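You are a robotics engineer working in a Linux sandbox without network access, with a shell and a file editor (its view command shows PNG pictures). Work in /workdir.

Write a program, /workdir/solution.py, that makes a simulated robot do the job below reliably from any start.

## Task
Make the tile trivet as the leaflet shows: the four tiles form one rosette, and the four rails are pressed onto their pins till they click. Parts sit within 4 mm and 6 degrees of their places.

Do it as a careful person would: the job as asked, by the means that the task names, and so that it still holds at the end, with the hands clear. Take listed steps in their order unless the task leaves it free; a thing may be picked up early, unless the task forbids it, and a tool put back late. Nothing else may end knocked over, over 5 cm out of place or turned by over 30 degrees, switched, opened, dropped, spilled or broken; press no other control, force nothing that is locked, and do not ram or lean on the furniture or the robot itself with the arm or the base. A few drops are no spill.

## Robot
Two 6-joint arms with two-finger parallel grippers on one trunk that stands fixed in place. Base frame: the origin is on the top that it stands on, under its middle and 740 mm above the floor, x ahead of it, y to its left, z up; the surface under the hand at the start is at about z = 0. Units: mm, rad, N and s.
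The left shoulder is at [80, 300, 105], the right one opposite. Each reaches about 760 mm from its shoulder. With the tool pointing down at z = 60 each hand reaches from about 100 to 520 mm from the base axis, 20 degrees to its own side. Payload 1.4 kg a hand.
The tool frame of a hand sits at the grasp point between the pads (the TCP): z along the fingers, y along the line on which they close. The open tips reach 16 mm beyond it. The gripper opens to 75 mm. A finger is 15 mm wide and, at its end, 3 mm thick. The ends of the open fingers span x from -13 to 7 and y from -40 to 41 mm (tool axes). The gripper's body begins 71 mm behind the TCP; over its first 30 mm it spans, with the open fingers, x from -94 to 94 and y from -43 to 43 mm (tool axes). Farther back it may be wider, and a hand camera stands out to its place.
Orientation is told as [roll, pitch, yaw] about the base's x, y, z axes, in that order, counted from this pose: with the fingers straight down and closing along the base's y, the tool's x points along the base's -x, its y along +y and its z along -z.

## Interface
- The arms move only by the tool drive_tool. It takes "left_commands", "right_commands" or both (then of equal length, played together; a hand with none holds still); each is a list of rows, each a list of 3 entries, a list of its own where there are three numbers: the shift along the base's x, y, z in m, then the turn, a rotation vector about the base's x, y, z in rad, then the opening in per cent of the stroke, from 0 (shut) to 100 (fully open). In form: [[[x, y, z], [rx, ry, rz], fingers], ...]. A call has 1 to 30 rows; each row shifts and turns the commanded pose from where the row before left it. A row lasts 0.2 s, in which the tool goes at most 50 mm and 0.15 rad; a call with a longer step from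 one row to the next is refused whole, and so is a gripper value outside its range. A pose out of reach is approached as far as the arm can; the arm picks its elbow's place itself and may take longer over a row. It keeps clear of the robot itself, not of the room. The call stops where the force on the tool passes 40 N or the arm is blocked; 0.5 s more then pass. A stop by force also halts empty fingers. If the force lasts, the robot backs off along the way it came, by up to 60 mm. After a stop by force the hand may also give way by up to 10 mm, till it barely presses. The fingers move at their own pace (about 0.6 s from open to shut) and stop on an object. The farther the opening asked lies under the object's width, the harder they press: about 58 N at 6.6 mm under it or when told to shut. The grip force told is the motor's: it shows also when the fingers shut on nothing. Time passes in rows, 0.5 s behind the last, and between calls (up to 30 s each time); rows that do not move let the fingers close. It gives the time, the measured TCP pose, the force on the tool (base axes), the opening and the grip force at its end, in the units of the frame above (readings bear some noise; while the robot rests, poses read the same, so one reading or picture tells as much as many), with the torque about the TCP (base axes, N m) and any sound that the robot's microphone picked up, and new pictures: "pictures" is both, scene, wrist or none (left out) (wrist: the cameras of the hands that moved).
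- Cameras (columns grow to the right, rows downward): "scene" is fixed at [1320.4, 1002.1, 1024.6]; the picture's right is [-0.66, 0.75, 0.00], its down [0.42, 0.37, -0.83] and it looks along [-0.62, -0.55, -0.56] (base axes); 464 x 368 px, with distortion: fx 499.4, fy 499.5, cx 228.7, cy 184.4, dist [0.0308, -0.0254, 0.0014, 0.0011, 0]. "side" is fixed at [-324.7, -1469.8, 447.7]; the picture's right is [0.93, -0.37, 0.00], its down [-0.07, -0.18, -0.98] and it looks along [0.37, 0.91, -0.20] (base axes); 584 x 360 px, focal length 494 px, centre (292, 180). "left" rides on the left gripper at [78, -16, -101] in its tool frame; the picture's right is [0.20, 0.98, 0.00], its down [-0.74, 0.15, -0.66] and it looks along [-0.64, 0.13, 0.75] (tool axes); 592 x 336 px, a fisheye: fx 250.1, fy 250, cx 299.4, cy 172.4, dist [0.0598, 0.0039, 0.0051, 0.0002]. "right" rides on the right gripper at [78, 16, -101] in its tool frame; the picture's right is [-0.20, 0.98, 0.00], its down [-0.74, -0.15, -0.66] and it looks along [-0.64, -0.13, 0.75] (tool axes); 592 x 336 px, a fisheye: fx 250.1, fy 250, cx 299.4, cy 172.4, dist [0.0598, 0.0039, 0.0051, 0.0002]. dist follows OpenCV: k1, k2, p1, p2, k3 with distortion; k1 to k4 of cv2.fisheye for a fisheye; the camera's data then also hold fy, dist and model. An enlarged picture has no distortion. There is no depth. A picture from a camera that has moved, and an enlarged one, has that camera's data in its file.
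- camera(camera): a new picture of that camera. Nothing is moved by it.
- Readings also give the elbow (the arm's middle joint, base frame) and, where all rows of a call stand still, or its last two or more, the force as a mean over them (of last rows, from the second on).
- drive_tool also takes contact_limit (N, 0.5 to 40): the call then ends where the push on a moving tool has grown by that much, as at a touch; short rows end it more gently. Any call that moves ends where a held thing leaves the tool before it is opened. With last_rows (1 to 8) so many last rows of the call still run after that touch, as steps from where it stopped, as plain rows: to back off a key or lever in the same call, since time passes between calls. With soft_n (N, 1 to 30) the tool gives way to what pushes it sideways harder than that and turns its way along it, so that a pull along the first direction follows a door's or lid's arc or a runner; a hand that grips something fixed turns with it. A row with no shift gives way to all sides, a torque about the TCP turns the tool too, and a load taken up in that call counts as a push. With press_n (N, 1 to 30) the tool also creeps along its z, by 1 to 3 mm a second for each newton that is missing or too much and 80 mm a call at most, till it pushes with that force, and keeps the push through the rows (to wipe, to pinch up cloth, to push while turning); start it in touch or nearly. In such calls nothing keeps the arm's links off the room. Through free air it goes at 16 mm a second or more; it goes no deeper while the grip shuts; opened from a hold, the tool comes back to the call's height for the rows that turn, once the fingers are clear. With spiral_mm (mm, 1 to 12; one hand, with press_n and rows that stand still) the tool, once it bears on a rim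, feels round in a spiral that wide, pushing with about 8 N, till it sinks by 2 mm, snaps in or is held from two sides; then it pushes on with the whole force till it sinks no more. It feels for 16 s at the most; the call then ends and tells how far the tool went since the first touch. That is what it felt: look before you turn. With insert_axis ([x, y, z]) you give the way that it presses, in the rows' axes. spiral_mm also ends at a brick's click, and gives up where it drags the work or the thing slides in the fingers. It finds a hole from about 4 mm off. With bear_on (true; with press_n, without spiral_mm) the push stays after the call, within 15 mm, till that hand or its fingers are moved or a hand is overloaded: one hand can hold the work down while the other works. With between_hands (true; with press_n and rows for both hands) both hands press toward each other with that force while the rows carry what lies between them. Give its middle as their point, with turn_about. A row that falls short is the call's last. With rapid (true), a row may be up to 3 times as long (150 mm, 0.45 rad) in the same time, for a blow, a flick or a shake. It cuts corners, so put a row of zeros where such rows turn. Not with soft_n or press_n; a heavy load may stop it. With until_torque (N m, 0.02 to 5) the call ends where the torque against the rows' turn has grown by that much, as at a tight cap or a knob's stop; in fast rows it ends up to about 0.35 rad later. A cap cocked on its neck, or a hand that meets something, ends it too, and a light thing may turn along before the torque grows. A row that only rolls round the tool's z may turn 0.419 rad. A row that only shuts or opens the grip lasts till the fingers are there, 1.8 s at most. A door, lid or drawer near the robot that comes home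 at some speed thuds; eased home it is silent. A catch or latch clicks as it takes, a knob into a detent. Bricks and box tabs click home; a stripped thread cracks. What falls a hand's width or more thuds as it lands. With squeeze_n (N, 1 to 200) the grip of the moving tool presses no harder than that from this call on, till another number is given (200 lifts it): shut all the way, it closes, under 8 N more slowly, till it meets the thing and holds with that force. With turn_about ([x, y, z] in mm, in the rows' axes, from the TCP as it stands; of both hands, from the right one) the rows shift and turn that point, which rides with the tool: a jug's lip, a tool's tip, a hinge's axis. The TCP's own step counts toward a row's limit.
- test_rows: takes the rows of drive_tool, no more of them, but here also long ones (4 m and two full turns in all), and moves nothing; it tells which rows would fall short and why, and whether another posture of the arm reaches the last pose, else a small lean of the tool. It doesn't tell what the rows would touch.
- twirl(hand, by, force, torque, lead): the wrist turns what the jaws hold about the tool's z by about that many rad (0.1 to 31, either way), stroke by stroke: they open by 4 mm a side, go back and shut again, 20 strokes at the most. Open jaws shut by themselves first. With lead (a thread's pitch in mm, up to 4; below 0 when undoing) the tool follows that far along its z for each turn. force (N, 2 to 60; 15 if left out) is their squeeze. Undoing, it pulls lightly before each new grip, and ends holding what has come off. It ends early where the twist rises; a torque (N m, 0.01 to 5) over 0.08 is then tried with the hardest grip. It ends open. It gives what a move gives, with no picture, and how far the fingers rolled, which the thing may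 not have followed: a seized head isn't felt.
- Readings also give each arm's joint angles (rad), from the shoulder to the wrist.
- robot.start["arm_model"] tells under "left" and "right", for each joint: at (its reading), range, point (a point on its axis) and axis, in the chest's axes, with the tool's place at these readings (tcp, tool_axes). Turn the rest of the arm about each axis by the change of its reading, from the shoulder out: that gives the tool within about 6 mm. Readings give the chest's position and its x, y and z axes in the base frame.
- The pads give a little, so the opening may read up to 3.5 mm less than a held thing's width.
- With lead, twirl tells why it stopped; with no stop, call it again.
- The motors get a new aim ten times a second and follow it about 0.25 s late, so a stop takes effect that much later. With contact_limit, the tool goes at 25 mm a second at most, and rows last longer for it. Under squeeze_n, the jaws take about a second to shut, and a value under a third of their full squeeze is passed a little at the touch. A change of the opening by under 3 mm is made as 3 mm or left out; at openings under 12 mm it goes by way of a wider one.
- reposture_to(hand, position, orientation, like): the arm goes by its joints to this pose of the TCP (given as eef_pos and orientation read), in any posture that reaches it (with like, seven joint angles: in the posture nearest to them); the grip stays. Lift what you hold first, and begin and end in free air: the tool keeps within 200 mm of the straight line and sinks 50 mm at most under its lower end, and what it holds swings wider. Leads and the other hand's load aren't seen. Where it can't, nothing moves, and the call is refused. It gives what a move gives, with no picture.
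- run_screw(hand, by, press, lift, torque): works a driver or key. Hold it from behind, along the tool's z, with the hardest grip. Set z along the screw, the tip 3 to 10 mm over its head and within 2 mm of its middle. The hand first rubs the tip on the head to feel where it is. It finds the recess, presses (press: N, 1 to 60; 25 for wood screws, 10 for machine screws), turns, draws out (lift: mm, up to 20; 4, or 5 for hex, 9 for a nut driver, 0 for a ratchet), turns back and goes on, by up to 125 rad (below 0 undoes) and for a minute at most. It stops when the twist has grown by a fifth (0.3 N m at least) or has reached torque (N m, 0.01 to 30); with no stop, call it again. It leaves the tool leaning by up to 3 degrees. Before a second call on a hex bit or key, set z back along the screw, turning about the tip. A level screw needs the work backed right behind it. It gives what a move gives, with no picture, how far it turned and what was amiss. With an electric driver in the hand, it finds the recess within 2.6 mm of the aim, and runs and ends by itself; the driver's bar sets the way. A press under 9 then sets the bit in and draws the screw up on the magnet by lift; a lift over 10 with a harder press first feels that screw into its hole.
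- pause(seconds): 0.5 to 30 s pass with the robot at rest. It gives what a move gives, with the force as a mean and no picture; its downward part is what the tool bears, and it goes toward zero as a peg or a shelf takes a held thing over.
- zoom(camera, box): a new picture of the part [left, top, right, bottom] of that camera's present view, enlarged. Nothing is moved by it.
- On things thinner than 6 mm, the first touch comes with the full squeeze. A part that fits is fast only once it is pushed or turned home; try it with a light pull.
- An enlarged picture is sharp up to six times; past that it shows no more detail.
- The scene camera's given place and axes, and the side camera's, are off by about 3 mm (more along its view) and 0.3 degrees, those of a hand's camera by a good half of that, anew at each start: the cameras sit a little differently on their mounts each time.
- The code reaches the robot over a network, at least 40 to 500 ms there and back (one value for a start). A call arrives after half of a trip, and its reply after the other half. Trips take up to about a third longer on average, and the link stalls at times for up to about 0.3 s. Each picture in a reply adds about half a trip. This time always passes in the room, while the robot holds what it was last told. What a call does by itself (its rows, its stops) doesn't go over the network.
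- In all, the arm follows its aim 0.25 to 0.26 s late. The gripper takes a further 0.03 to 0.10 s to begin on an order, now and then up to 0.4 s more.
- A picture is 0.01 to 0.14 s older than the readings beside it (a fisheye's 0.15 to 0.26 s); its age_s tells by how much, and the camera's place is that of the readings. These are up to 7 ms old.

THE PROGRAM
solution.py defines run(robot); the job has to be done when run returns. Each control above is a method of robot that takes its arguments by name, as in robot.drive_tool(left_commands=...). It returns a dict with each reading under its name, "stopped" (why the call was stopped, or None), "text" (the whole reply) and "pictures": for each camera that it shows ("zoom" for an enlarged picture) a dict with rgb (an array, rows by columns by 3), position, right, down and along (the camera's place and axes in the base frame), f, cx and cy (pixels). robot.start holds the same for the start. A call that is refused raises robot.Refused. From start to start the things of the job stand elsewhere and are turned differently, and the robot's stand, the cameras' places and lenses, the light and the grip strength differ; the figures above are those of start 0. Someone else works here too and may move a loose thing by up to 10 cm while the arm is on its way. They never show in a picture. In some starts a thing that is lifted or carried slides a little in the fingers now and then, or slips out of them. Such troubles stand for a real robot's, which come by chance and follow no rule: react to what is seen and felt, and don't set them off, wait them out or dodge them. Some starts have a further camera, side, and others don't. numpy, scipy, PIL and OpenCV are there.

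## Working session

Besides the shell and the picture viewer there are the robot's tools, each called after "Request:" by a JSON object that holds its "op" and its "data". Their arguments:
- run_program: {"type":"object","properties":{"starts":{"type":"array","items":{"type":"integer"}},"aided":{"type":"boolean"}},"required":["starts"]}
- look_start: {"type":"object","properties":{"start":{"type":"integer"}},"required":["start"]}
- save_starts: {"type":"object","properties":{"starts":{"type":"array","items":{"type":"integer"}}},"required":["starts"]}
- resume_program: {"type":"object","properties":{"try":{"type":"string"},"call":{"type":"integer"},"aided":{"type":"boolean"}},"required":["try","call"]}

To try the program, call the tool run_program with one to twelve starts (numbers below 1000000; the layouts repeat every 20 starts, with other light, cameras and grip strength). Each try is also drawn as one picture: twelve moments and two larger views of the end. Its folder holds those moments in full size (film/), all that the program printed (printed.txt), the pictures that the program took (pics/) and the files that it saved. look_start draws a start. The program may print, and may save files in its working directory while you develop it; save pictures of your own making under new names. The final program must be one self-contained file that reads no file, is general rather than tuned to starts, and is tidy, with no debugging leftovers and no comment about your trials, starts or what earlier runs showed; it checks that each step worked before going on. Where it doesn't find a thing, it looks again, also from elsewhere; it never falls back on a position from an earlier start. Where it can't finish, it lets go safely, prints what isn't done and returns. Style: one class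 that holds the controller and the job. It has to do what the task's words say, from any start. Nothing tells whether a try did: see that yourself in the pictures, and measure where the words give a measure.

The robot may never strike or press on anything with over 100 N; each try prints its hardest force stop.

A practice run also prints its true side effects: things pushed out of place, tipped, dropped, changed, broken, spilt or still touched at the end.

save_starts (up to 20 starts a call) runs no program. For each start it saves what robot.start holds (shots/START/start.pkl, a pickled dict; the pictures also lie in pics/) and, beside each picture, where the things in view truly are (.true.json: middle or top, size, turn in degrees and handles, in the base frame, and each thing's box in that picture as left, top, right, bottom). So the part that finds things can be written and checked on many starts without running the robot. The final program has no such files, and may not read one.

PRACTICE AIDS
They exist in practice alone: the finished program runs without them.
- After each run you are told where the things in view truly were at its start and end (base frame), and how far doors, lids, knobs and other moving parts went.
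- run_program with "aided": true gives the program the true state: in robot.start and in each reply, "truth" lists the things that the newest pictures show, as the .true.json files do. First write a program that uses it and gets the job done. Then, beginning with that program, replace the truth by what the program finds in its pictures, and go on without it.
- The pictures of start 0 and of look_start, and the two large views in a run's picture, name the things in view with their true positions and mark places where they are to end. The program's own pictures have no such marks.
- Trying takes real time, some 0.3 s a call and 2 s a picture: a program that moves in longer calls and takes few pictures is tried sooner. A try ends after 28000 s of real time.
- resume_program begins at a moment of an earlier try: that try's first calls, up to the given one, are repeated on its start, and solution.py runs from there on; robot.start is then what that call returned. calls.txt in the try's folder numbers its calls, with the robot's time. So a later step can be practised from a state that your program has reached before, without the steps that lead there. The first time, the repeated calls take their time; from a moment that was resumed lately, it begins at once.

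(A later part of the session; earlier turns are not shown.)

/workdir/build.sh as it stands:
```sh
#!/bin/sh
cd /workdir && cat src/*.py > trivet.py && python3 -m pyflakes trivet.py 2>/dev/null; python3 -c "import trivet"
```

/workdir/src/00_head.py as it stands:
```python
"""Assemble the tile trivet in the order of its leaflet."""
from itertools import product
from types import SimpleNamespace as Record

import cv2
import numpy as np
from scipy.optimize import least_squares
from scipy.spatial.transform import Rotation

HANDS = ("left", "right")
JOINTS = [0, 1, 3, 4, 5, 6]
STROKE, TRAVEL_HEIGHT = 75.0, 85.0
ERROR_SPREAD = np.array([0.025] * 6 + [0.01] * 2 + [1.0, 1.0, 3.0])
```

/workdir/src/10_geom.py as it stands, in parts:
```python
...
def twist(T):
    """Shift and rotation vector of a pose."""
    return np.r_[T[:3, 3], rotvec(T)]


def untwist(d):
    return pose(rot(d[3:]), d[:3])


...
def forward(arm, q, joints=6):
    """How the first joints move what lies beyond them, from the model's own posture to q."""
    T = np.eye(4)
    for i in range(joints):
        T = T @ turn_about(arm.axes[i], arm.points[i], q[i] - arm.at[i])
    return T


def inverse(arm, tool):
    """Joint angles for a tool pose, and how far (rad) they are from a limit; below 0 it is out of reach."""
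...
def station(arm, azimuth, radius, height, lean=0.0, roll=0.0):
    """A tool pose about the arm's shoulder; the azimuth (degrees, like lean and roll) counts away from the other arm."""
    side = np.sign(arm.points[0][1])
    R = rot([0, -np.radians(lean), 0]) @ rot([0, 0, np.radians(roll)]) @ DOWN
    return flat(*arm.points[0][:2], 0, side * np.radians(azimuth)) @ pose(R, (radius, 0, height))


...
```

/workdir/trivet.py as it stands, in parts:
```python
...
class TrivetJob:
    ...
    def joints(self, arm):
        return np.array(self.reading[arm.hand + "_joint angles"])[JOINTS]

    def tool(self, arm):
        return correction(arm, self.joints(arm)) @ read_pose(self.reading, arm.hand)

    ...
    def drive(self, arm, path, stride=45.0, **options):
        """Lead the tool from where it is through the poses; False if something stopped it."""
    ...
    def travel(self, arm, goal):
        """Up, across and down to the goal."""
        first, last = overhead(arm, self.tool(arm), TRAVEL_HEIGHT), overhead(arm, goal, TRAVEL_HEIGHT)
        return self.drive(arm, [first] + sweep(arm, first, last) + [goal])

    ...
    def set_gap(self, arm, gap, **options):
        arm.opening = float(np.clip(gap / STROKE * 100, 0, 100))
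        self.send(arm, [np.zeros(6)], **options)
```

```bash
cd /workdir
cat >> src/10_geom.py <<'E'


def wiggle(arm, tool, size=1.0):
    """Poses that swing every joint ever less about this one, which leaves none of them held off by friction."""
    q = inverse(arm, tool)[0]
    return [forward(arm, q + size * swing * STICTION) @ arm.tool for swing in (1.7, -1.5, 1.2, -0.9, 0.55, -0.25, 0)]
E
sed -i 's/^JOINTS = .*/&\nSTICTION = np.radians([0.3, 0.4, -0.5, 0.35, 0.2, -0.35])/' src/00_head.py && ./build.sh
cat > solution.py <<'E'
import sys; sys.path.insert(0,'/workdir')
import pickle
from trivet import *
np.set_printoptions(precision=2,suppress=True,linewidth=160)
def run(robot):
    j=TrivetJob(robot); log=[]
    def pic(arm,tag,box):
        r=robot.zoom(camera=arm.hand,box=box)
        log.append((tag,arm.hand,{k:v for k,v in j.reading.items() if k not in('pictures','truth')},r['pictures']['zoom'],r.get('truth')))
    def go(arm,T):
        ok=j.travel(arm,T)
        if not ok or 'reach' in j.reading['text']: print(arm.hand,j.reading['text'][:200])
    for arm in j.arms: go(arm,station(arm,45,270,150))
    st=[]
    for arm in j.arms:
        pic(arm,'fing',[110,40,490,290])
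        j.set_gap(arm,0)
        for a in [(45,250,160,5),(5,230,160,5),(-35,250,160,5),(-55,330,150,10),(-28,380,140,12),(12,370,140,12)]:
            go(arm,station(arm,*a)); pic(arm,'survey',[70,0,530,200])
        for size,a in [(1,(10,420,75,0,60)),(1.4,(20,400,75,0,-30)),(1,(10,250,75,0,-40)),(1.4,(20,290,75,0,40))]:
            T=station(arm,*a); go(arm,T)
            for k in range(4):
                st.append((arm.hand,size,k,j.joints(arm)-inverse(arm,T)[0],j.tool(arm)[:3,3]-T[:3,3]))
                if k==0: j.drive(arm,wiggle(arm,j.tool(arm),size))
                elif k<3: j.drive(arm,wiggle(arm,T,size))
        go(arm,station(arm,45,270,150))
    pickle.dump((robot.start,log,st),open('log.pkl','wb'))
E
```

```text
(no output)
```

Request:
{"op": "run_program", "data": {"starts": [21,22,23,24], "aided": true}}

```text
start 21: the program ran to its end; ended at 127 s after 64 calls; force stops 0; side effects: none; picture: runs/009_start21/film.png
truly, at the start (base frame, mm): trivet base middle [296.0, 56.0, 11.0], turned -164.0 degrees; patterned tile middle [274.0, 390.0, 15.0], turned -124.0 degrees; patterned tile middle [239.0, 296.0, 15.0], turned -155.0 degrees; patterned tile middle [463.0, 416.0, 15.0], turned 18.0 degrees; patterned tile middle [407.0, 256.0, 15.0], turned -49.0 degrees; long rail middle [439.0, -137.0, 17.0], turned 94.0 degrees; short rail middle [297.0, -191.0, 17.0], turned 4.0 degrees; long rail middle [348.0, -218.0, 17.0], turned -81.0 degrees; short rail middle [219.0, -257.0, 17.0], turned 126.0 degrees; tile board middle [350.0, 355.0, 5.0], turned -106.0 degrees; rail board middle [326.0, -189.0, 5.0], turned -86.0 degrees; jar carrier middle [575.0, -263.0, 16.0], turned -90.0 degrees; trivet leaflet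 middle [590.0, 78.0, 133.0], turned -90.0 degrees; stave board middle [215.0, 367.0, -252.0], turned -90.0 degrees
truly, at the end (base frame, mm): trivet base middle [296.0, 56.0, 11.0], turned -164.0 degrees; patterned tile middle [274.0, 390.0, 15.0], turned -124.0 degrees; patterned tile middle [239.0, 296.0, 15.0], turned -155.0 degrees; patterned tile middle [463.0, 416.0, 15.0], turned 18.0 degrees; patterned tile middle [407.0, 256.0, 15.0], turned -49.0 degrees; long rail middle [439.0, -137.0, 17.0], turned 94.0 degrees; short rail middle [297.0, -191.0, 17.0], turned 4.0 degrees; long rail middle [348.0, -218.0, 17.0], turned -81.0 degrees; short rail middle [219.0, -257.0, 17.0], turned 126.0 degrees; tile board middle [350.0, 355.0, 5.0], turned -106.0 degrees; rail board middle [326.0, -189.0, 5.0], turned -86.0 degrees; jar carrier middle [575.0, -263.0, 16.0], turned -90.0 degrees; stave board middle [215.0, 367.0, -252.0], turned -90.0 degrees

start 22: the program ran to its end; ended at 124 s after 64 calls; force stops 0; side effects: none; picture: runs/009_start22/film.png
truly, at the start (base frame, mm): trivet base middle [275.0, 133.0, 11.0], turned -52.0 degrees; patterned tile middle [265.0, 482.0, 15.0], turned -156.0 degrees; patterned tile middle [222.0, 314.0, 11.0], turned -29.0 degrees; patterned tile middle [363.0, 436.0, 15.0], turned 6.0 degrees; patterned tile middle [418.0, 347.0, 15.0], turned 53.0 degrees; long rail middle [415.0, -123.0, 17.0], turned -89.0 degrees; short rail middle [264.0, -94.0, 17.0], turned -157.0 degrees; long rail middle [358.0, -124.0, 17.0], turned -89.0 degrees; short rail middle [154.0, -164.0, 12.0], turned 100.0 degrees; tile board middle [345.0, 383.0, 5.0], turned -87.0 degrees; rail board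 middle [330.0, -124.0, 5.0], turned -89.0 degrees; jar carrier middle [575.0, -213.0, 16.0], turned -90.0 degrees; trivet leaflet middle [577.0, 138.0, 133.0], turned -90.0 degrees; tomato jar middle [475.0, 377.0, -214.0], turned -90.0 degrees; oak stave middle [340.0, 450.0, -212.0], turned -90.0 degrees; oak stave middle [275.0, 450.0, -212.0], turned -90.0 degrees
truly, at the end (base frame, mm): trivet base middle [275.0, 133.0, 11.0], turned -52.0 degrees; patterned tile middle [265.0, 482.0, 15.0], turned -156.0 degrees; patterned tile middle [222.0, 314.0, 11.0], turned -29.0 degrees; patterned tile middle [363.0, 436.0, 15.0], turned 6.0 degrees; patterned tile middle [418.0, 347.0, 15.0], turned 53.0 degrees; long rail middle [415.0, -123.0, 17.0], turned -89.0 degrees; short rail middle [264.0, -94.0, 17.0], turned -157.0 degrees; long rail middle [358.0, -124.0, 17.0], turned -89.0 degrees; short rail middle [154.0, -164.0, 12.0], turned 100.0 degrees; tile board middle [345.0, 383.0, 5.0], turned -87.0 degrees; oak stave middle [275.0, 450.0, -212.0], turned -90.0 degrees; oak stave middle [275.0, 515.0, -212.0], turned -90.0 degrees; oak stave middle [210.0, 450.0, -212.0], turned -90.0 degrees; oak stave middle [210.0, 514.0, -212.0], turned -90.0 degrees; oak stave middle [340.0, 450.0, -212.0], turned -90.0 degrees; oak stave middle [340.0, 515.0, -212.0], turned -90.0 degrees

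start 23: the program ran to its end; ended at 121 s after 64 calls; force stops 0; side effects: none; picture: runs/009_start23/film.png
truly, at the start (base frame, mm): trivet base middle [333.0, -14.0, 11.0], turned 70.0 degrees; patterned tile middle [468.0, 265.0, 5.0], turned 78.0 degrees; patterned tile middle [206.0, 213.0, 10.0], turned 178.0 degrees; patterned tile middle [342.0, 328.0, 15.0], turned 56.0 degrees; patterned tile middle [444.0, 179.0, 12.0], turned 170.0 degrees; long rail middle [417.0, -278.0, 17.0], turned -93.0 degrees; short rail middle [303.0, -271.0, 17.0], turned -3.0 degrees; long rail middle [360.0, -274.0, 17.0], turned -93.0 degrees; short rail middle [208.0, -351.0, 17.0], turned 128.0 degrees; rail board middle [332.0, -273.0, 5.0], turned -93.0 degrees; tile board middle [332.0, 239.0, 5.0], turned -91.0 degrees; jar carrier middle [575.0, -363.0, 16.0], turned -90.0 degrees; trivet leaflet middle [595.0, -23.0, 133.0], turned -90.0 degrees; stave board middle [215.0, 267.0, -252.0], turned -90.0 degrees
truly, at the end (base frame, mm): trivet base middle [333.0, -14.0, 11.0], turned 70.0 degrees; patterned tile middle [468.0, 265.0, 5.0], turned 78.0 degrees; patterned tile middle [206.0, 213.0, 10.0], turned 178.0 degrees; patterned tile middle [342.0, 328.0, 15.0], turned 56.0 degrees; patterned tile middle [444.0, 179.0, 12.0], turned 170.0 degrees; long rail middle [417.0, -278.0, 17.0], turned -93.0 degrees; short rail middle [303.0, -271.0, 17.0], turned -3.0 degrees; long rail middle [360.0, -274.0, 17.0], turned -93.0 degrees; short rail middle [208.0, -351.0, 17.0], turned 128.0 degrees; rail board middle [332.0, -273.0, 5.0], turned -93.0 degrees; tile board middle [332.0, 239.0, 5.0], turned -91.0 degrees; jar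 carrier middle [575.0, -363.0, 16.0], turned -90.0 degrees

start 24: the program ran to its end; ended at 112 s after 64 calls; force stops 0; side effects: none; picture: runs/009_start24/film.png
truly, at the start (base frame, mm): trivet base middle [303.0, 123.0, 11.0], turned 170.0 degrees; patterned tile middle [319.0, 404.0, 15.0], turned -167.0 degrees; patterned tile middle [197.0, 394.0, 5.0], turned -35.0 degrees; patterned tile middle [400.0, 478.0, 15.0], turned -153.0 degrees; patterned tile middle [293.0, 291.0, 15.0], turned -140.0 degrees; long rail middle [420.0, -123.0, 17.0], turned -90.0 degrees; short rail middle [306.0, -123.0, 17.0], turned 0.0 degrees; long rail middle [363.0, -123.0, 17.0], turned -90.0 degrees; short rail middle [195.0, -137.0, 15.0], turned -80.0 degrees; tile board middle [358.0, 378.0, 5.0], turned -85.0 degrees; rail board middle [335.0, -123.0, 5.0], turned -90.0 degrees; jar carrier middle [575.0, -213.0, 16.0], turned -90.0 degrees; trivet leaflet middle [598.0, 144.0, 133.0], turned -91.0 degrees
truly, at the end (base frame, mm): trivet base middle [303.0, 123.0, 11.0], turned 170.0 degrees; patterned tile middle [319.0, 404.0, 15.0], turned -167.0 degrees; patterned tile middle [197.0, 394.0, 5.0], turned -35.0 degrees; patterned tile middle [400.0, 478.0, 15.0], turned -153.0 degrees; patterned tile middle [293.0, 291.0, 15.0], turned -140.0 degrees; long rail middle [420.0, -123.0, 17.0], turned -90.0 degrees; short rail middle [306.0, -123.0, 17.0], turned 0.0 degrees; long rail middle [363.0, -123.0, 17.0], turned -90.0 degrees; short rail middle [195.0, -137.0, 15.0], turned -80.0 degrees; tile board middle [358.0, 378.0, 5.0], turned -85.0 degrees; rail board middle [335.0, -123.0, 5.0], turned -90.0 degrees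; jar carrier middle [575.0, -213.0, 16.0], turned -90.0 degrees
```

```bash
cd /workdir && python3 - <<'E'
import pickle,glob,numpy as np
np.set_printoptions(precision=2,suppress=True,linewidth=160,floatmode='fixed')
S=[]
for d in sorted(glob.glob('runs/0*_start2[1-4]')):
    s,log,st=pickle.load(open(d+'/log.pkl','rb')); S+=st
for size in(1,1.4):
    for k in range(4):
        a=[x for x in S if x[1]==size and x[2]==k]
        print(size,k,np.degrees(np.sqrt(np.mean([x[3]**2 for x in a],0))),np.sqrt(np.mean([x[4]**2 for x in a],0)),np.abs([x[4] for x in a]).max(0))
print(log[3][4])
E
```

```text
1 0 [0.16 0.43 0.83 0.63 0.25 0.30] [0.86 0.96 3.16] [1.58 1.63 5.60]
1 1 [0.12 0.33 0.64 0.53 0.22 0.20] [0.55 0.99 1.40] [1.10 2.33 3.20]
1 2 [0.12 0.15 0.25 0.16 0.14 0.15] [0.52 0.59 1.05] [0.98 1.09 1.70]
1 3 [0.10 0.17 0.24 0.22 0.10 0.17] [0.62 0.41 0.85] [1.40 0.81 1.90]
1.4 0 [0.23 0.44 0.56 0.45 0.14 0.34] [0.63 1.12 1.90] [1.12 1.91 3.00]
1.4 1 [0.12 0.22 0.43 0.32 0.16 0.15] [0.64 0.54 0.76] [1.11 1.41 2.00]
1.4 2 [0.11 0.16 0.20 0.17 0.11 0.18] [0.68 0.51 0.63] [1.48 1.11 1.20]
1.4 3 [0.13 0.16 0.25 0.26 0.12 0.16] [0.64 0.80 0.81] [1.11 1.79 1.80]
[{'name': 'trivet base', 'centre': [303.0, 123.0, 11.0], 'size': [165.0, 165.0, 22.0], 'yaw': 170.0, 'tilt': 0, 'foot_top_z': [0.0, 22.0]}, {'name': 'patterned tile', 'centre': [319.0, 404.0, 15.0], 'size': [58.0, 58.0, 10.0], 'yaw': -167.0, 'tilt': 0, 'foot_top_z': [10.0, 20.0]}, {'name': 'patterned tile', 'centre': [197.0, 394.0, 5.0], 'size': [58.0, 58.0, 10.0], 'yaw': -35.0, 'tilt': 0, 'foot_top_z': [0.0, 10.0]}, {'name': 'patterned tile', 'centre': [400.0, 478.0, 15.0], 'size': [58.0, 58.0, 10.0], 'yaw': -153.0, 'tilt': 0, 'foot_top_z': [10.0, 20.0]}, {'name': 'patterned tile', 'centre': [293.0, 291.0, 15.0], 'size':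 [58.0, 58.0, 10.0], 'yaw': -140.0, 'tilt': 0, 'foot_top_z': [10.0, 20.0]}, {'name': 'long rail', 'centre': [420.0, -123.0, 17.0], 'size': [163.0, 22.0, 13.0], 'yaw': -90.0, 'tilt': 0, 'foot_top_z': [10.0, 23.0]}, {'name': 'short rail', 'centre': [306.0, -123.0, 17.0], 'size': [22.0, 117.0, 13.0], 'yaw': 0.0, 'tilt': 0, 'foot_top_z': [10.0, 23.0]}, {'name': 'long rail', 'centre': [363.0, -123.0, 17.0], 'size': [163.0, 22.0, 13.0], 'yaw': -90.0, 'tilt': 0, 'foot_top_z': [10.0, 23.0]}, {'name': 'short rail', 'centre': [195.0, -137.0, 15.0], 'size': [22.0, 117.0, 13.0], 'yaw': -80.0, 'tilt': 8, 'foot_top_z': [0.0, 30.0]}, {'name': 'tile board', 'centre': [358.0, 378.0, 5.0], 'size': [200.0, 200.0, 10.0], 'yaw': -85.0, 'tilt': 0, 'foot_top_z': [0.0, 10.0]}, {'name': 'rail board', 'centre': [335.0, -123.0, 5.0], 'size': [200.0, 260.0, 10.0], 'yaw': -90.0, 'tilt': 0, 'foot_top_z': [0.0, 10.0]}, {'name': 'trivet leaflet', 'centre': [598.0, 144.0, 133.0], 'size': [420.0, 193.0, 265.0], 'yaw': -91.0, 'tilt': 0, 'foot_top_z': [0.0, 265.0]}, {'name': 'jar carrier', 'centre': [575.0, -213.0, 16.0], 'size': [184.0, 184.0, 31.0], 'yaw': -90.0, 'tilt': 0, 'foot_top_z': [0.0, 31.0]}]
```

```bash
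cd /workdir && python3 - <<'E'
s=open('solution.py').read()
a=s.index("        for size,a in"); b=s.index("        go(arm,station(arm,45,270,150))\n    pickle")
s=s[:a]+'''        seqs=[[1.8*(-1)**i*(1-i/14) for i in range(15)],[1.8*(-1)**i*(1-i/7) for i in range(8) for _ in(0,1)],[2.6*(-1)**i*(1-i/14) for i in range(15)],[1.4*(-1)**i*(1-i/10) for i in range(11) for _ in (0,1)]]
        for size,a in enumerate(np.random.permutation([(10,420,75,0,60),(20,400,75,0,-30),(10,250,75,0,-40),(20,290,75,0,40)])):
            T=station(arm,*a); go(arm,T)
            for k in range(4):
                st.append((arm.hand,size,k,j.joints(arm)-inverse(arm,T)[0],j.tool(arm)[:3,3]-T[:3,3]))
                W=j.tool(arm) if k==0 else T if k==1 else j.tool(arm)@untwist(0.6*twist(inv(j.tool(arm))@T))
                q=inverse(arm,W)[0]
                if k<3: j.drive(arm,[forward(arm,q+w*STICTION)@arm.tool for w in seqs[size]])
'''+s[b:]
open('solution.py','w').write(s)
E
```

```text
(no output)
```

Request:
{"op": "run_program", "data": {"starts": [25,26,27,28,29,30,31,32], "aided": true}}

```text
start 25: the program ran to its end; ended at 162 s after 64 calls; force stops 0; side effects: none; picture: runs/010_start25/film.png
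truly, at the start (base frame, mm): trivet base middle [307.0, 123.0, 11.0], turned -150.0 degrees; patterned tile middle [441.0, 375.0, 14.0], turned 66.0 degrees; patterned tile middle [296.0, 314.0, 15.0], turned 89.0 degrees; patterned tile middle [397.0, 487.0, 13.0], turned 10.0 degrees; patterned tile middle [373.0, 285.0, 15.0], turned 180.0 degrees; long rail middle [381.0, -177.0, 17.0], turned 87.0 degrees; short rail middle [253.0, -97.0, 17.0], turned -3.0 degrees; long rail middle [311.0, -181.0, 17.0], turned -92.0 degrees; short rail middle [156.0, -135.0, 14.0], turned -112.0 degrees; tile board middle [335.0, 377.0, 5.0], turned -90.0 degrees; rail board middle [308.0, -144.0, 5.0], turned -91.0 degrees; jar carrier middle [575.0, -213.0, 16.0], turned -90.0 degrees; trivet leaflet middle [595.0, 127.0, 133.0], turned -90.0 degrees; stave board middle [215.0, 417.0, -252.0], turned -90.0 degrees; hoop board middle [215.0, -163.0, -260.0], turned -90.0 degrees
truly, at the end (base frame, mm): trivet base middle [307.0, 123.0, 11.0], turned -150.0 degrees; patterned tile middle [441.0, 375.0, 14.0], turned 66.0 degrees; patterned tile middle [296.0, 314.0, 15.0], turned 89.0 degrees; patterned tile middle [397.0, 487.0, 13.0], turned 10.0 degrees; patterned tile middle [373.0, 285.0, 15.0], turned 180.0 degrees; long rail middle [381.0, -177.0, 17.0], turned 87.0 degrees; short rail middle [253.0, -97.0, 17.0], turned -3.0 degrees; long rail middle [311.0, -181.0, 17.0], turned -92.0 degrees; short rail middle [156.0, -135.0, 14.0], turned -112.0 degrees; tile board middle [335.0, 377.0, 5.0], turned -90.0 degrees; rail board middle [308.0, -144.0, 5.0], turned -91.0 degrees; stave board middle [215.0, 417.0, -252.0], turned -90.0 degrees

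start 26: the program ran to its end; ended at 168 s after 64 calls; force stops 0; side effects: none; picture: runs/010_start26/film.png
truly, at the start (base frame, mm): trivet base middle [269.0, -46.0, 11.0], turned 70.0 degrees; patterned tile middle [207.0, 284.0, 10.0], turned 154.0 degrees; patterned tile middle [204.0, 173.0, 11.0], turned -125.0 degrees; patterned tile middle [464.0, 223.0, 11.0], turned 5.0 degrees; patterned tile middle [321.0, 154.0, 15.0], turned -82.0 degrees; long rail middle [423.0, -351.0, 17.0], turned 88.0 degrees; short rail middle [299.0, -229.0, 17.0], turned -10.0 degrees; long rail middle [209.0, -285.0, 17.0], turned -88.0 degrees; short rail middle [284.0, -421.0, 17.0], turned -155.0 degrees; rail board middle [335.0, -323.0, 5.0], turned -90.0 degrees; tile board middle [335.0, 189.0, 5.0], turned -94.0 degrees; jar carrier middle [575.0, -413.0, 16.0], turned -90.0 degrees; trivet leaflet middle [585.0, -89.0, 133.0], turned -88.0 degrees
truly, at the end (base frame, mm): trivet base middle [269.0, -46.0, 11.0], turned 70.0 degrees; patterned tile middle [207.0, 284.0, 10.0], turned 154.0 degrees; patterned tile middle [204.0, 173.0, 11.0], turned -125.0 degrees; patterned tile middle [464.0, 223.0, 11.0], turned 5.0 degrees; patterned tile middle [321.0, 154.0, 15.0], turned -82.0 degrees; long rail middle [423.0, -351.0, 17.0], turned 88.0 degrees; short rail middle [299.0, -229.0, 17.0], turned -10.0 degrees; long rail middle [209.0, -285.0, 17.0], turned -88.0 degrees; short rail middle [284.0, -421.0, 17.0], turned -155.0 degrees; rail board middle [335.0, -323.0, 5.0], turned -90.0 degrees; tile board middle [335.0, 189.0, 5.0], turned -94.0 degrees; jar carrier middle [575.0, -413.0, 16.0], turned -90.0 degrees

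start 27: the program ran to its end; ended at 161 s after 64 calls; force stops 0; side effects: none; picture: runs/010_start27/film.png
truly, at the start (base frame, mm): trivet base middle [294.0, 144.0, 11.0], turned 96.0 degrees; patterned tile middle [255.0, 477.0, 15.0], turned -68.0 degrees; patterned tile middle [199.0, 374.0, 10.0], turned 146.0 degrees; patterned tile middle [446.0, 449.0, 12.0], turned -127.0 degrees; patterned tile middle [321.0, 335.0, 15.0], turned -165.0 degrees; long rail middle [400.0, -49.0, 17.0], turned -58.0 degrees; short rail middle [264.0, -51.0, 17.0], turned -13.0 degrees; long rail middle [364.0, -221.0, 17.0], turned 93.0 degrees; short rail middle [163.0, -118.0, 7.0], turned 2.0 degrees; tile board middle [335.0, 392.0, 5.0], turned -85.0 degrees; rail board middle [335.0, -123.0, 5.0], turned -90.0 degrees; jar carrier middle [575.0, -213.0, 16.0], turned -90.0 degrees; trivet leaflet middle [597.0, 140.0, 133.0], turned -90.0 degrees
truly, at the end (base frame, mm): trivet base middle [294.0, 144.0, 11.0], turned 96.0 degrees; patterned tile middle [255.0, 477.0, 15.0], turned -68.0 degrees; patterned tile middle [199.0, 374.0, 10.0], turned 146.0 degrees; patterned tile middle [446.0, 449.0, 12.0], turned -127.0 degrees; patterned tile middle [321.0, 335.0, 15.0], turned -165.0 degrees; long rail middle [400.0, -49.0, 17.0], turned -58.0 degrees; short rail middle [264.0, -51.0, 17.0], turned -13.0 degrees; long rail middle [364.0, -221.0, 17.0], turned 93.0 degrees; short rail middle [163.0, -118.0, 7.0], turned 2.0 degrees; tile board middle [335.0, 392.0, 5.0], turned -85.0 degrees; rail board middle [335.0, -123.0, 5.0], turned -90.0 degrees; jar carrier middle [575.0, -213.0, 16.0], turned -90.0 degrees

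start 28: the program ran to its end; ended at 156 s after 64 calls; force stops 0; side effects: none; picture: runs/010_start28/film.png
truly, at the start (base frame, mm): trivet base middle [364.0, 118.0, 11.0], turned 110.0 degrees; patterned tile middle [207.0, 482.0, 5.0], turned 104.0 degrees; patterned tile middle [195.0, 364.0, 5.0], turned 176.0 degrees; patterned tile middle [473.0, 389.0, 10.0], turned 79.0 degrees; patterned tile middle [428.0, 317.0, 15.0], turned -13.0 degrees; long rail middle [412.0, -139.0, 17.0], turned 87.0 degrees; short rail middle [304.0, -115.0, 17.0], turned 2.0 degrees; long rail middle [361.0, -114.0, 17.0], turned -88.0 degrees; short rail middle [192.0, -147.0, 15.0], turned 87.0 degrees; rail board middle [333.0, -115.0, 5.0], turned -88.0 degrees; jar carrier middle [575.0, -213.0, 16.0], turned -90.0 degrees; tile board middle [346.0, 394.0, 5.0], turned -96.0 degrees; stave board middle [215.0, 417.0, -252.0], turned -90.0 degrees
truly, at the end (base frame, mm): trivet base middle [364.0, 118.0, 11.0], turned 110.0 degrees; patterned tile middle [207.0, 482.0, 5.0], turned 104.0 degrees; patterned tile middle [195.0, 364.0, 5.0], turned 176.0 degrees; patterned tile middle [473.0, 389.0, 10.0], turned 79.0 degrees; patterned tile middle [428.0, 317.0, 15.0], turned -13.0 degrees; long rail middle [412.0, -139.0, 17.0], turned 87.0 degrees; short rail middle [304.0, -115.0, 17.0], turned 2.0 degrees; long rail middle [361.0, -114.0, 17.0], turned -88.0 degrees; short rail middle [192.0, -147.0, 15.0], turned 87.0 degrees; tile board middle [346.0, 394.0, 5.0], turned -96.0 degrees; rail board middle [333.0, -115.0, 5.0], turned -88.0 degrees; stave board middle [215.0, 417.0, -252.0], turned -90.0 degrees

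start 29: the program ran to its end; ended at 182 s after 64 calls; force stops 0; side effects: none; picture: runs/010_start29/film.png
truly, at the start (base frame, mm): trivet base middle [245.0, -8.0, 11.0], turned -90.0 degrees; patterned tile middle [213.0, 363.0, 12.0], turned -172.0 degrees; patterned tile middle [243.0, 235.0, 15.0], turned -61.0 degrees; patterned tile middle [330.0, 314.0, 15.0], turned -93.0 degrees; patterned tile middle [474.0, 313.0, 5.0], turned 88.0 degrees; long rail middle [420.0, -223.0, 17.0], turned -90.0 degrees; short rail middle [317.0, -170.0, 17.0], turned 168.0 degrees; long rail middle [375.0, -191.0, 17.0], turned -85.0 degrees; short rail middle [189.0, -252.0, 11.0], turned 115.0 degrees; tile board middle [331.0, 264.0, 5.0], turned -88.0 degrees; rail board middle [335.0, -223.0, 5.0], turned -90.0 degrees; jar carrier middle [575.0, -313.0, 16.0], turned -90.0 degrees; trivet leaflet middle [594.0, 35.0, 133.0], turned -88.0 degrees; stave board middle [215.0, 317.0, -252.0], turned -90.0 degrees; hoop board middle [215.0, -263.0, -260.0], turned -90.0 degrees
truly, at the end (base frame, mm): trivet base middle [245.0, -8.0, 11.0], turned -90.0 degrees; patterned tile middle [213.0, 363.0, 12.0], turned -172.0 degrees; patterned tile middle [243.0, 235.0, 15.0], turned -61.0 degrees; patterned tile middle [330.0, 314.0, 15.0], turned -93.0 degrees; patterned tile middle [474.0, 313.0, 5.0], turned 88.0 degrees; long rail middle [420.0, -223.0, 17.0], turned -90.0 degrees; short rail middle [317.0, -170.0, 17.0], turned 168.0 degrees; long rail middle [375.0, -191.0, 17.0], turned -85.0 degrees; short rail middle [189.0, -252.0, 11.0], turned 115.0 degrees; tile board middle [331.0, 264.0, 5.0], turned -88.0 degrees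; rail board middle [335.0, -223.0, 5.0], turned -90.0 degrees; jar carrier middle [575.0, -313.0, 16.0], turned -90.0 degrees; pale block middle [115.0, 357.0, -246.0], turned -90.0 degrees; stave board middle [215.0, 317.0, -252.0], turned -90.0 degrees; half-moon board middle [102.0, -328.0, -239.0], turned -90.0 degrees

start 30: the program ran to its end; ended at 168 s after 64 calls; force stops 0; side effects: none; picture: runs/010_start30/film.png
truly, at the start (base frame, mm): trivet base middle [374.0, 148.0, 11.0], turned 176.0 degrees; patterned tile middle [121.0, 455.0, 5.0], turned -178.0 degrees; patterned tile middle [276.0, 409.0, 15.0], turned -176.0 degrees; patterned tile middle [443.0, 476.0, 12.0], turned -92.0 degrees; patterned tile middle [365.0, 347.0, 15.0], turned 13.0 degrees; long rail middle [417.0, -123.0, 17.0], turned -89.0 degrees; short rail middle [348.0, -222.0, 17.0], turned -24.0 degrees; long rail middle [374.0, -64.0, 17.0], turned 86.0 degrees; short rail middle [208.0, -151.0, 17.0], turned -29.0 degrees; tile board middle [332.0, 397.0, 5.0], turned -89.0 degrees; rail board middle [332.0, -125.0, 5.0], turned -89.0 degrees; jar carrier middle [575.0, -213.0, 16.0], turned -90.0 degrees; trivet leaflet middle [594.0, 122.0, 133.0], turned -91.0 degrees; stave board middle [215.0, 417.0, -252.0], turned -90.0 degrees
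truly, at the end (base frame, mm): trivet base middle [374.0, 148.0, 11.0], turned 176.0 degrees; patterned tile middle [121.0, 455.0, 5.0], turned -178.0 degrees; patterned tile middle [276.0, 409.0, 15.0], turned -176.0 degrees; patterned tile middle [443.0, 476.0, 12.0], turned -92.0 degrees; patterned tile middle [365.0, 347.0, 15.0], turned 13.0 degrees; long rail middle [417.0, -123.0, 17.0], turned -89.0 degrees; short rail middle [348.0, -222.0, 17.0], turned -24.0 degrees; long rail middle [374.0, -64.0, 17.0], turned 86.0 degrees; short rail middle [208.0, -151.0, 17.0], turned -29.0 degrees; tile board middle [332.0, 397.0, 5.0], turned -89.0 degrees; rail board middle [332.0, -125.0, 5.0], turned -89.0 degrees; stave board middle [215.0, 417.0, -252.0], turned -90.0 degrees; jar carrier middle [575.0, -213.0, 16.0], turned -90.0 degrees

start 31: the program ran to its end; ended at 157 s after 64 calls; force stops 0; side effects: none; picture: runs/010_start31/film.png
truly, at the start (base frame, mm): trivet base middle [336.0, 33.0, 11.0], turned -72.0 degrees; patterned tile middle [461.0, 304.0, 11.0], turned 1.0 degrees; patterned tile middle [238.0, 260.0, 15.0], turned 0.0 degrees; patterned tile middle [233.0, 346.0, 14.0], turned -38.0 degrees; patterned tile middle [422.0, 213.0, 15.0], turned -90.0 degrees; long rail middle [374.0, -280.0, 17.0], turned -71.0 degrees; short rail middle [482.0, -144.0, 11.0], turned 4.0 degrees; long rail middle [252.0, -126.0, 17.0], turned 176.0 degrees; short rail middle [249.0, -223.0, 17.0], turned 0.0 degrees; tile board middle [334.0, 259.0, 5.0], turned -92.0 degrees; rail board middle [335.0, -223.0, 5.0], turned -90.0 degrees; jar carrier middle [575.0, -313.0, 16.0], turned -90.0 degrees; trivet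 leaflet middle [595.0, 27.0, 133.0], turned -90.0 degrees
truly, at the end (base frame, mm): trivet base middle [336.0, 33.0, 11.0], turned -72.0 degrees; patterned tile middle [461.0, 304.0, 11.0], turned 1.0 degrees; patterned tile middle [238.0, 260.0, 15.0], turned 0.0 degrees; patterned tile middle [233.0, 346.0, 14.0], turned -38.0 degrees; patterned tile middle [422.0, 213.0, 15.0], turned -90.0 degrees; long rail middle [374.0, -280.0, 17.0], turned -71.0 degrees; short rail middle [482.0, -144.0, 11.0], turned 4.0 degrees; long rail middle [252.0, -126.0, 17.0], turned 176.0 degrees; short rail middle [249.0, -223.0, 17.0], turned 0.0 degrees; tile board middle [334.0, 259.0, 5.0], turned -92.0 degrees; rail board middle [335.0, -223.0, 5.0], turned -90.0 degrees; jar carrier middle [575.0, -313.0, 16.0], turned -90.0 degrees

start 32: the program ran to its end; ended at 170 s after 64 calls; force stops 0; side effects: none; picture: runs/010_start32/film.png
truly, at the start (base frame, mm): trivet base middle [281.0, 62.0, 11.0], turned -111.0 degrees; patterned tile middle [280.0, 415.0, 15.0], turned 177.0 degrees; patterned tile middle [206.0, 227.0, 10.0], turned -104.0 degrees; patterned tile middle [464.0, 414.0, 11.0], turned 72.0 degrees; patterned tile middle [403.0, 239.0, 15.0], turned 166.0 degrees; long rail middle [400.0, -261.0, 17.0], turned -110.0 degrees; short rail middle [210.0, -99.0, 17.0], turned 84.0 degrees; long rail middle [338.0, -203.0, 17.0], turned -96.0 degrees; short rail middle [163.0, -195.0, 14.0], turned 46.0 degrees; tile board middle [335.0, 327.0, 5.0], turned -90.0 degrees; rail board middle [310.0, -200.0, 5.0], turned -96.0 degrees; jar carrier middle [575.0, -263.0, 16.0], turned -90.0 degrees; trivet leaflet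 middle [600.0, 107.0, 133.0], turned -89.0 degrees
truly, at the end (base frame, mm): trivet base middle [281.0, 62.0, 11.0], turned -111.0 degrees; patterned tile middle [280.0, 415.0, 15.0], turned 177.0 degrees; patterned tile middle [206.0, 227.0, 10.0], turned -104.0 degrees; patterned tile middle [464.0, 414.0, 11.0], turned 72.0 degrees; patterned tile middle [403.0, 239.0, 15.0], turned 166.0 degrees; long rail middle [400.0, -261.0, 17.0], turned -110.0 degrees; short rail middle [210.0, -99.0, 17.0], turned 84.0 degrees; long rail middle [338.0, -203.0, 17.0], turned -96.0 degrees; short rail middle [163.0, -195.0, 14.0], turned 46.0 degrees; tile board middle [335.0, 327.0, 5.0], turned -90.0 degrees; rail board middle [310.0, -200.0, 5.0], turned -96.0 degrees; jar carrier middle [575.0, -263.0, 16.0], turned -90.0 degrees
```

Request:
{"op": "run_program", "data": {"starts": [33,34,35,36,37,38,39], "aided": true}}

```text
start 33: the program ran to its end; ended at 177 s after 64 calls; force stops 0; side effects: none; picture: runs/011_start33/film.png
truly, at the start (base frame, mm): trivet base middle [377.0, -48.0, 11.0], turned 16.0 degrees; patterned tile middle [197.0, 232.0, 15.0], turned 134.0 degrees; patterned tile middle [202.0, 123.0, 11.0], turned 122.0 degrees; patterned tile middle [315.0, 224.0, 15.0], turned 150.0 degrees; patterned tile middle [420.0, 138.0, 14.0], turned 26.0 degrees; long rail middle [413.0, -300.0, 17.0], turned -89.0 degrees; short rail middle [314.0, -378.0, 17.0], turned -172.0 degrees; long rail middle [356.0, -302.0, 17.0], turned -89.0 degrees; short rail middle [214.0, -320.0, 17.0], turned 34.0 degrees; rail board middle [328.0, -303.0, 5.0], turned -89.0 degrees; tile board middle [306.0, 214.0, 5.0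], turned -72.0 degrees; jar carrier middle [575.0, -363.0, 16.0], turned -90.0 degrees; trivet leaflet middle [596.0, -16.0, 133.0], turned -91.0 degrees; pressure plate middle [325.0, -401.0, -244.0], turned -90.0 degrees; lid board middle [535.0, -223.0, -254.0], turned -90.0 degrees; jar board middle [535.0, 177.0, -260.0], turned -90.0 degrees
truly, at the end (base frame, mm): trivet base middle [377.0, -48.0, 11.0], turned 16.0 degrees; patterned tile middle [197.0, 232.0, 15.0], turned 134.0 degrees; patterned tile middle [202.0, 123.0, 11.0], turned 122.0 degrees; patterned tile middle [315.0, 224.0, 15.0], turned 150.0 degrees; patterned tile middle [420.0, 138.0, 14.0], turned 26.0 degrees; long rail middle [413.0, -300.0, 17.0], turned -89.0 degrees; short rail middle [314.0, -378.0, 17.0], turned -172.0 degrees; long rail middle [356.0, -302.0, 17.0], turned -89.0 degrees; short rail middle [214.0, -320.0, 17.0], turned 34.0 degrees; rail board middle [328.0, -303.0, 5.0], turned -89.0 degrees; tile board middle [306.0, 214.0, 5.0], turned -72.0 degrees; jar carrier middle [575.0, -363.0, 16.0], turned -90.0 degrees; wing nut middle [170.0, -393.0, -238.0], turned -90.0 degrees; brass washer middle [235.0, -403.0, -250.0], turned -90.0 degrees; pressure plate middle [325.0, -401.0, -244.0], turned -90.0 degrees; hoop board middle [215.0, -313.0, -260.0], turned -90.0 degrees

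start 34: the program ran to its end; ended at 155 s after 64 calls; force stops 0; side effects: none; picture: runs/011_start34/film.png
truly, at the start (base frame, mm): trivet base middle [378.0, 119.0, 11.0], turned -9.0 degrees; patterned tile middle [317.0, 422.0, 15.0], turned 179.0 degrees; patterned tile middle [292.0, 311.0, 15.0], turned 11.0 degrees; patterned tile middle [202.0, 313.0, 5.0], turned -173.0 degrees; patterned tile middle [430.0, 298.0, 15.0], turned -18.0 degrees; long rail middle [426.0, -159.0, 17.0], turned 78.0 degrees; short rail middle [204.0, -57.0, 17.0], turned 54.0 degrees; long rail middle [296.0, -198.0, 17.0], turned 104.0 degrees; short rail middle [203.0, -206.0, 17.0], turned 31.0 degrees; tile board middle [343.0, 400.0, 5.0], turned -92.0 degrees; rail board middle [326.0, -147.0, 5.0], turned -89.0 degrees; jar carrier middle [575.0, -213.0, 16.0], turned -90.0 degrees; trivet leaflet middle [598.0, 126.0, 133.0], turned -90.0 degrees; stave board middle [215.0, 417.0, -252.0], turned -90.0 degrees
truly, at the end (base frame, mm): trivet base middle [378.0, 119.0, 11.0], turned -9.0 degrees; patterned tile middle [317.0, 422.0, 15.0], turned 179.0 degrees; patterned tile middle [292.0, 311.0, 15.0], turned 11.0 degrees; patterned tile middle [202.0, 313.0, 5.0], turned -173.0 degrees; patterned tile middle [430.0, 298.0, 15.0], turned -18.0 degrees; long rail middle [426.0, -159.0, 17.0], turned 78.0 degrees; short rail middle [204.0, -57.0, 17.0], turned 54.0 degrees; long rail middle [296.0, -198.0, 17.0], turned 104.0 degrees; short rail middle [203.0, -206.0, 17.0], turned 31.0 degrees; tile board middle [343.0, 400.0, 5.0], turned -92.0 degrees; rail board middle [326.0, -147.0, 5.0], turned -89.0 degrees; stave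 board middle [215.0, 417.0, -252.0], turned -90.0 degrees

start 35: the program ran to its end; ended at 170 s after 64 calls; force stops 0; side effects: none; picture: runs/011_start35/film.png
truly, at the start (base frame, mm): trivet base middle [326.0, 141.0, 11.0], turned -169.0 degrees; patterned tile middle [290.0, 293.0, 15.0], turned 80.0 degrees; patterned tile middle [403.0, 329.0, 15.0], turned 0.0 degrees; patterned tile middle [370.0, 440.0, 15.0], turned 5.0 degrees; patterned tile middle [219.0, 429.0, 10.0], turned -146.0 degrees; long rail middle [214.0, -67.0, 17.0], turned 104.0 degrees; short rail middle [350.0, -43.0, 17.0], turned 106.0 degrees; long rail middle [386.0, -155.0, 17.0], turned 50.0 degrees; short rail middle [171.0, -176.0, 14.0], turned 92.0 degrees; tile board middle [356.0, 361.0, 5.0], turned -89.0 degrees; trivet leaflet middle [578.0, 170.0, 133.0], turned -88.0 degrees; jar carrier middle [575.0, -213.0, 16.0], turned -90.0 degrees; rail board middle [323.0, -117.0, 5.0], turned -88.0 degrees
truly, at the end (base frame, mm): trivet base middle [326.0, 141.0, 11.0], turned -169.0 degrees; patterned tile middle [290.0, 293.0, 15.0], turned 80.0 degrees; patterned tile middle [403.0, 329.0, 15.0], turned 0.0 degrees; patterned tile middle [370.0, 440.0, 15.0], turned 5.0 degrees; patterned tile middle [219.0, 429.0, 10.0], turned -146.0 degrees; long rail middle [214.0, -67.0, 17.0], turned 104.0 degrees; short rail middle [350.0, -43.0, 17.0], turned 106.0 degrees; long rail middle [386.0, -155.0, 17.0], turned 50.0 degrees; short rail middle [171.0, -176.0, 14.0], turned 92.0 degrees; tile board middle [356.0, 361.0, 5.0], turned -89.0 degrees; rail board middle [323.0, -117.0, 5.0], turned -88.0 degrees; jar carrier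 middle [575.0, -213.0, 16.0], turned -90.0 degrees

start 36: the program ran to its end; ended at 161 s after 64 calls; force stops 0; side effects: none; picture: runs/011_start36/film.png
truly, at the start (base frame, mm): trivet base middle [319.0, -16.0, 11.0], turned 89.0 degrees; patterned tile middle [196.0, 281.0, 10.0], turned 63.0 degrees; patterned tile middle [263.0, 167.0, 14.0], turned 37.0 degrees; patterned tile middle [364.0, 365.0, 15.0], turned -98.0 degrees; patterned tile middle [364.0, 212.0, 15.0], turned -35.0 degrees; long rail middle [409.0, -260.0, 17.0], turned -92.0 degrees; short rail middle [306.0, -220.0, 17.0], turned -1.0 degrees; long rail middle [363.0, -220.0, 17.0], turned -91.0 degrees; short rail middle [214.0, -223.0, 17.0], turned -178.0 degrees; tile board middle [333.0, 278.0, 5.0], turned -87.0 degrees; rail board middle [335.0, -220.0, 5.0], turned -91.0 degrees; jar carrier middle [575.0, -313.0, 16.0], turned -90.0 degrees; trivet leaflet middle [586.0, 14.0, 133.0], turned -90.0 degrees; stave board middle [215.0, 317.0, -252.0], turned -90.0 degrees
truly, at the end (base frame, mm): trivet base middle [319.0, -16.0, 11.0], turned 89.0 degrees; patterned tile middle [196.0, 281.0, 10.0], turned 63.0 degrees; patterned tile middle [263.0, 167.0, 14.0], turned 37.0 degrees; patterned tile middle [364.0, 365.0, 15.0], turned -98.0 degrees; patterned tile middle [364.0, 212.0, 15.0], turned -35.0 degrees; long rail middle [409.0, -260.0, 17.0], turned -92.0 degrees; short rail middle [306.0, -220.0, 17.0], turned -1.0 degrees; long rail middle [363.0, -220.0, 17.0], turned -91.0 degrees; short rail middle [214.0, -223.0, 17.0], turned -178.0 degrees; tile board middle [333.0, 278.0, 5.0], turned -87.0 degrees; rail board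 middle [335.0, -220.0, 5.0], turned -91.0 degrees; jar carrier middle [575.0, -313.0, 16.0], turned -90.0 degrees; stave board middle [215.0, 317.0, -252.0], turned -90.0 degrees

start 37: the program ran to its end; ended at 168 s after 64 calls; force stops 0; side effects: none; picture: runs/011_start37/film.png
truly, at the start (base frame, mm): trivet base middle [245.0, 104.0, 11.0], turned -91.0 degrees; patterned tile middle [465.0, 428.0, 5.0], turned 82.0 degrees; patterned tile middle [294.0, 260.0, 15.0], turned 11.0 degrees; patterned tile middle [222.0, 429.0, 15.0], turned 53.0 degrees; patterned tile middle [201.0, 324.0, 10.0], turned -99.0 degrees; long rail middle [420.0, -173.0, 17.0], turned -90.0 degrees; short rail middle [296.0, -110.0, 17.0], turned 172.0 degrees; long rail middle [363.0, -173.0, 17.0], turned -90.0 degrees; short rail middle [162.0, -194.0, 7.0], turned -28.0 degrees; tile board middle [330.0, 338.0, 5.0], turned -86.0 degrees; rail board middle [335.0, -173.0, 5.0], turned -90.0 degrees; jar carrier middle [575.0, -263.0, 16.0], turned -90.0 degrees; trivet leaflet middle [584.0, 91.0, 133.0], turned -88.0 degrees
truly, at the end (base frame, mm): trivet base middle [245.0, 104.0, 11.0], turned -91.0 degrees; patterned tile middle [465.0, 428.0, 5.0], turned 82.0 degrees; patterned tile middle [294.0, 260.0, 15.0], turned 11.0 degrees; patterned tile middle [222.0, 429.0, 15.0], turned 53.0 degrees; patterned tile middle [201.0, 324.0, 10.0], turned -99.0 degrees; long rail middle [420.0, -173.0, 17.0], turned -90.0 degrees; short rail middle [296.0, -110.0, 17.0], turned 172.0 degrees; long rail middle [363.0, -173.0, 17.0], turned -90.0 degrees; short rail middle [162.0, -194.0, 7.0], turned -28.0 degrees; tile board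 middle [330.0, 338.0, 5.0], turned -86.0 degrees; rail board middle [335.0, -173.0, 5.0], turned -90.0 degrees; jar carrier middle [575.0, -263.0, 16.0], turned -90.0 degrees

start 38: the program ran to its end; ended at 171 s after 64 calls; force stops 0; side effects: none; picture: runs/011_start38/film.png
truly, at the start (base frame, mm): trivet base middle [345.0, -3.0, 11.0], turned 89.0 degrees; patterned tile middle [301.0, 342.0, 15.0], turned 115.0 degrees; patterned tile middle [225.0, 200.0, 13.0], turned 131.0 degrees; patterned tile middle [344.0, 215.0, 15.0], turned -75.0 degrees; patterned tile middle [444.0, 223.0, 14.0], turned -89.0 degrees; long rail middle [412.0, -233.0, 17.0], turned -84.0 degrees; short rail middle [299.0, -244.0, 17.0], turned 6.0 degrees; long rail middle [342.0, -278.0, 17.0], turned 99.0 degrees; short rail middle [172.0, -218.0, 13.0], turned -135.0 degrees; tile board middle [338.0, 261.0, 5.0], turned -90.0 degrees; rail board middle [328.0, -241.0, 5.0], turned -84.0 degrees; jar carrier middle [575.0, -313.0, 16.0], turned -90.0 degrees; trivet leaflet middle [595.0, 27.0, 133.0], turned -90.0 degrees; checked lid middle [450.0, -223.0, -249.0], turned -70.0 degrees; pressure plate middle [325.0, -351.0, -244.0], turned -90.0 degrees; carrier handle middle [620.0, -173.0, -186.0], turned -90.0 degrees
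truly, at the end (base frame, mm): trivet base middle [345.0, -3.0, 11.0], turned 89.0 degrees; patterned tile middle [301.0, 342.0, 15.0], turned 115.0 degrees; patterned tile middle [225.0, 200.0, 13.0], turned 131.0 degrees; patterned tile middle [344.0, 215.0, 15.0], turned -75.0 degrees; patterned tile middle [444.0, 223.0, 14.0], turned -89.0 degrees; long rail middle [412.0, -233.0, 17.0], turned -84.0 degrees; short rail middle [299.0, -244.0, 17.0], turned 6.0 degrees; long rail middle [342.0, -278.0, 17.0], turned 99.0 degrees; short rail middle [172.0, -218.0, 13.0], turned -135.0 degrees; tile board middle [338.0, 261.0, 5.0], turned -90.0 degrees; rail board middle [328.0, -241.0, 5.0], turned -84.0 degrees; jar carrier middle [575.0, -313.0, 16.0], turned -90.0 degrees; wing nut middle [170.0, -343.0, -238.0], turned -90.0 degrees; brass washer middle [235.0, -353.0, -250.0], turned -90.0 degrees; pressure plate middle [325.0, -351.0, -244.0], turned -90.0 degrees; stave board middle [215.0, 317.0, -252.0], turned -90.0 degrees

start 39: the program ran to its end; ended at 183 s after 64 calls; force stops 0; side effects: none; picture: runs/011_start39/film.png
truly, at the start (base frame, mm): trivet base middle [357.0, 52.0, 11.0], turned 94.0 degrees; patterned tile middle [299.0, 375.0, 13.0], turned -80.0 degrees; patterned tile middle [350.0, 233.0, 15.0], turned -98.0 degrees; patterned tile middle [453.0, 356.0, 11.0], turned 95.0 degrees; patterned tile middle [431.0, 203.0, 15.0], turned 3.0 degrees; long rail middle [411.0, -228.0, 17.0], turned -93.0 degrees; short rail middle [279.0, -132.0, 17.0], turned -166.0 degrees; long rail middle [354.0, -225.0, 17.0], turned -93.0 degrees; short rail middle [196.0, -240.0, 17.0], turned -62.0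 degrees; tile board middle [339.0, 271.0, 5.0], turned -88.0 degrees; rail board middle [326.0, -224.0, 5.0], turned -93.0 degrees; jar carrier middle [575.0, -313.0, 16.0], turned -90.0 degrees; trivet leaflet middle [593.0, 33.0, 133.0], turned -92.0 degrees
truly, at the end (base frame, mm): trivet base middle [357.0, 52.0, 11.0], turned 94.0 degrees; patterned tile middle [299.0, 375.0, 13.0], turned -80.0 degrees; patterned tile middle [350.0, 233.0, 15.0], turned -98.0 degrees; patterned tile middle [453.0, 356.0, 11.0], turned 95.0 degrees; patterned tile middle [431.0, 203.0, 15.0], turned 3.0 degrees; long rail middle [411.0, -228.0, 17.0], turned -93.0 degrees; short rail middle [279.0, -132.0, 17.0], turned -166.0 degrees; long rail middle [354.0, -225.0, 17.0], turned -93.0 degrees; short rail middle [196.0, -240.0, 17.0], turned -62.0 degrees; tile board middle [339.0, 271.0, 5.0], turned -88.0 degrees; rail board middle [326.0, -224.0, 5.0], turned -93.0 degrees; jar carrier middle [575.0, -313.0, 16.0], turned -90.0 degrees
```

```bash
cd /workdir && python3 - <<'E'
import pickle,glob,numpy as np
np.set_printoptions(precision=2,suppress=True,linewidth=160,floatmode='fixed')
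S=[]
for d in sorted(glob.glob('runs/01[01]_start*')):
    s,log,st=pickle.load(open(d+'/log.pkl','rb')); S+=st
for size in range(4):
    for k in range(4):
        a=[x for x in S if x[1]==size and x[2]==k]
        print(size,k,np.degrees(np.sqrt(np.mean([x[3]**2 for x in a],0))),np.sqrt(np.mean([x[4]**2 for x in a],0)),np.abs([x[4] for x in a]).max(0))
E
cat runs/01[01]*/printed.txt | cut -c1-200 | head
```

```text
0 0 [0.25 0.64 0.59 0.44 0.23 0.35] [1.22 1.57 3.25] [2.50 3.91 5.70]
0 1 [0.17 0.48 0.61 0.44 0.24 0.29] [1.38 1.34 2.03] [3.42 3.33 4.40]
0 2 [0.08 0.16 0.30 0.19 0.10 0.13] [0.55 0.36 0.78] [1.68 0.67 2.20]
0 3 [0.07 0.16 0.28 0.18 0.09 0.10] [0.59 0.39 0.82] [1.48 0.89 2.60]
1 0 [0.24 0.32 0.56 0.46 0.14 0.27] [1.05 0.96 2.24] [3.29 1.61 6.10]
1 1 [0.14 0.18 0.34 0.27 0.14 0.14] [0.69 0.59 0.88] [1.61 1.93 2.60]
1 2 [0.13 0.22 0.25 0.20 0.13 0.13] [0.60 0.64 0.75] [1.61 1.89 1.90]
1 3 [0.07 0.15 0.23 0.18 0.11 0.12] [0.65 0.43 0.82] [2.58 0.91 2.80]
2 0 [0.22 0.40 0.46 0.36 0.19 0.27] [0.85 1.12 2.44] [1.90 2.57 4.40]
2 1 [0.11 0.22 0.41 0.32 0.18 0.17] [0.60 0.41 0.91] [1.68 0.87 2.10]
2 2 [0.09 0.18 0.28 0.27 0.10 0.13] [0.55 0.47 0.83] [1.22 1.19 2.40]
2 3 [0.08 0.14 0.22 0.17 0.09 0.11] [0.51 0.42 0.58] [1.28 1.17 1.50]
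3 0 [0.19 0.32 0.66 0.46 0.13 0.30] [0.97 0.92 2.09] [2.18 1.87 4.60]
3 1 [0.10 0.24 0.36 0.27 0.14 0.15] [0.71 0.50 0.86] [2.18 1.19 2.00]
3 2 [0.10 0.19 0.30 0.23 0.13 0.12] [0.71 0.48 0.96] [1.68 1.41 3.50]
3 3 [0.09 0.14 0.21 0.14 0.09 0.13] [0.47 0.36 0.69] [1.18 0.83 1.80]
```

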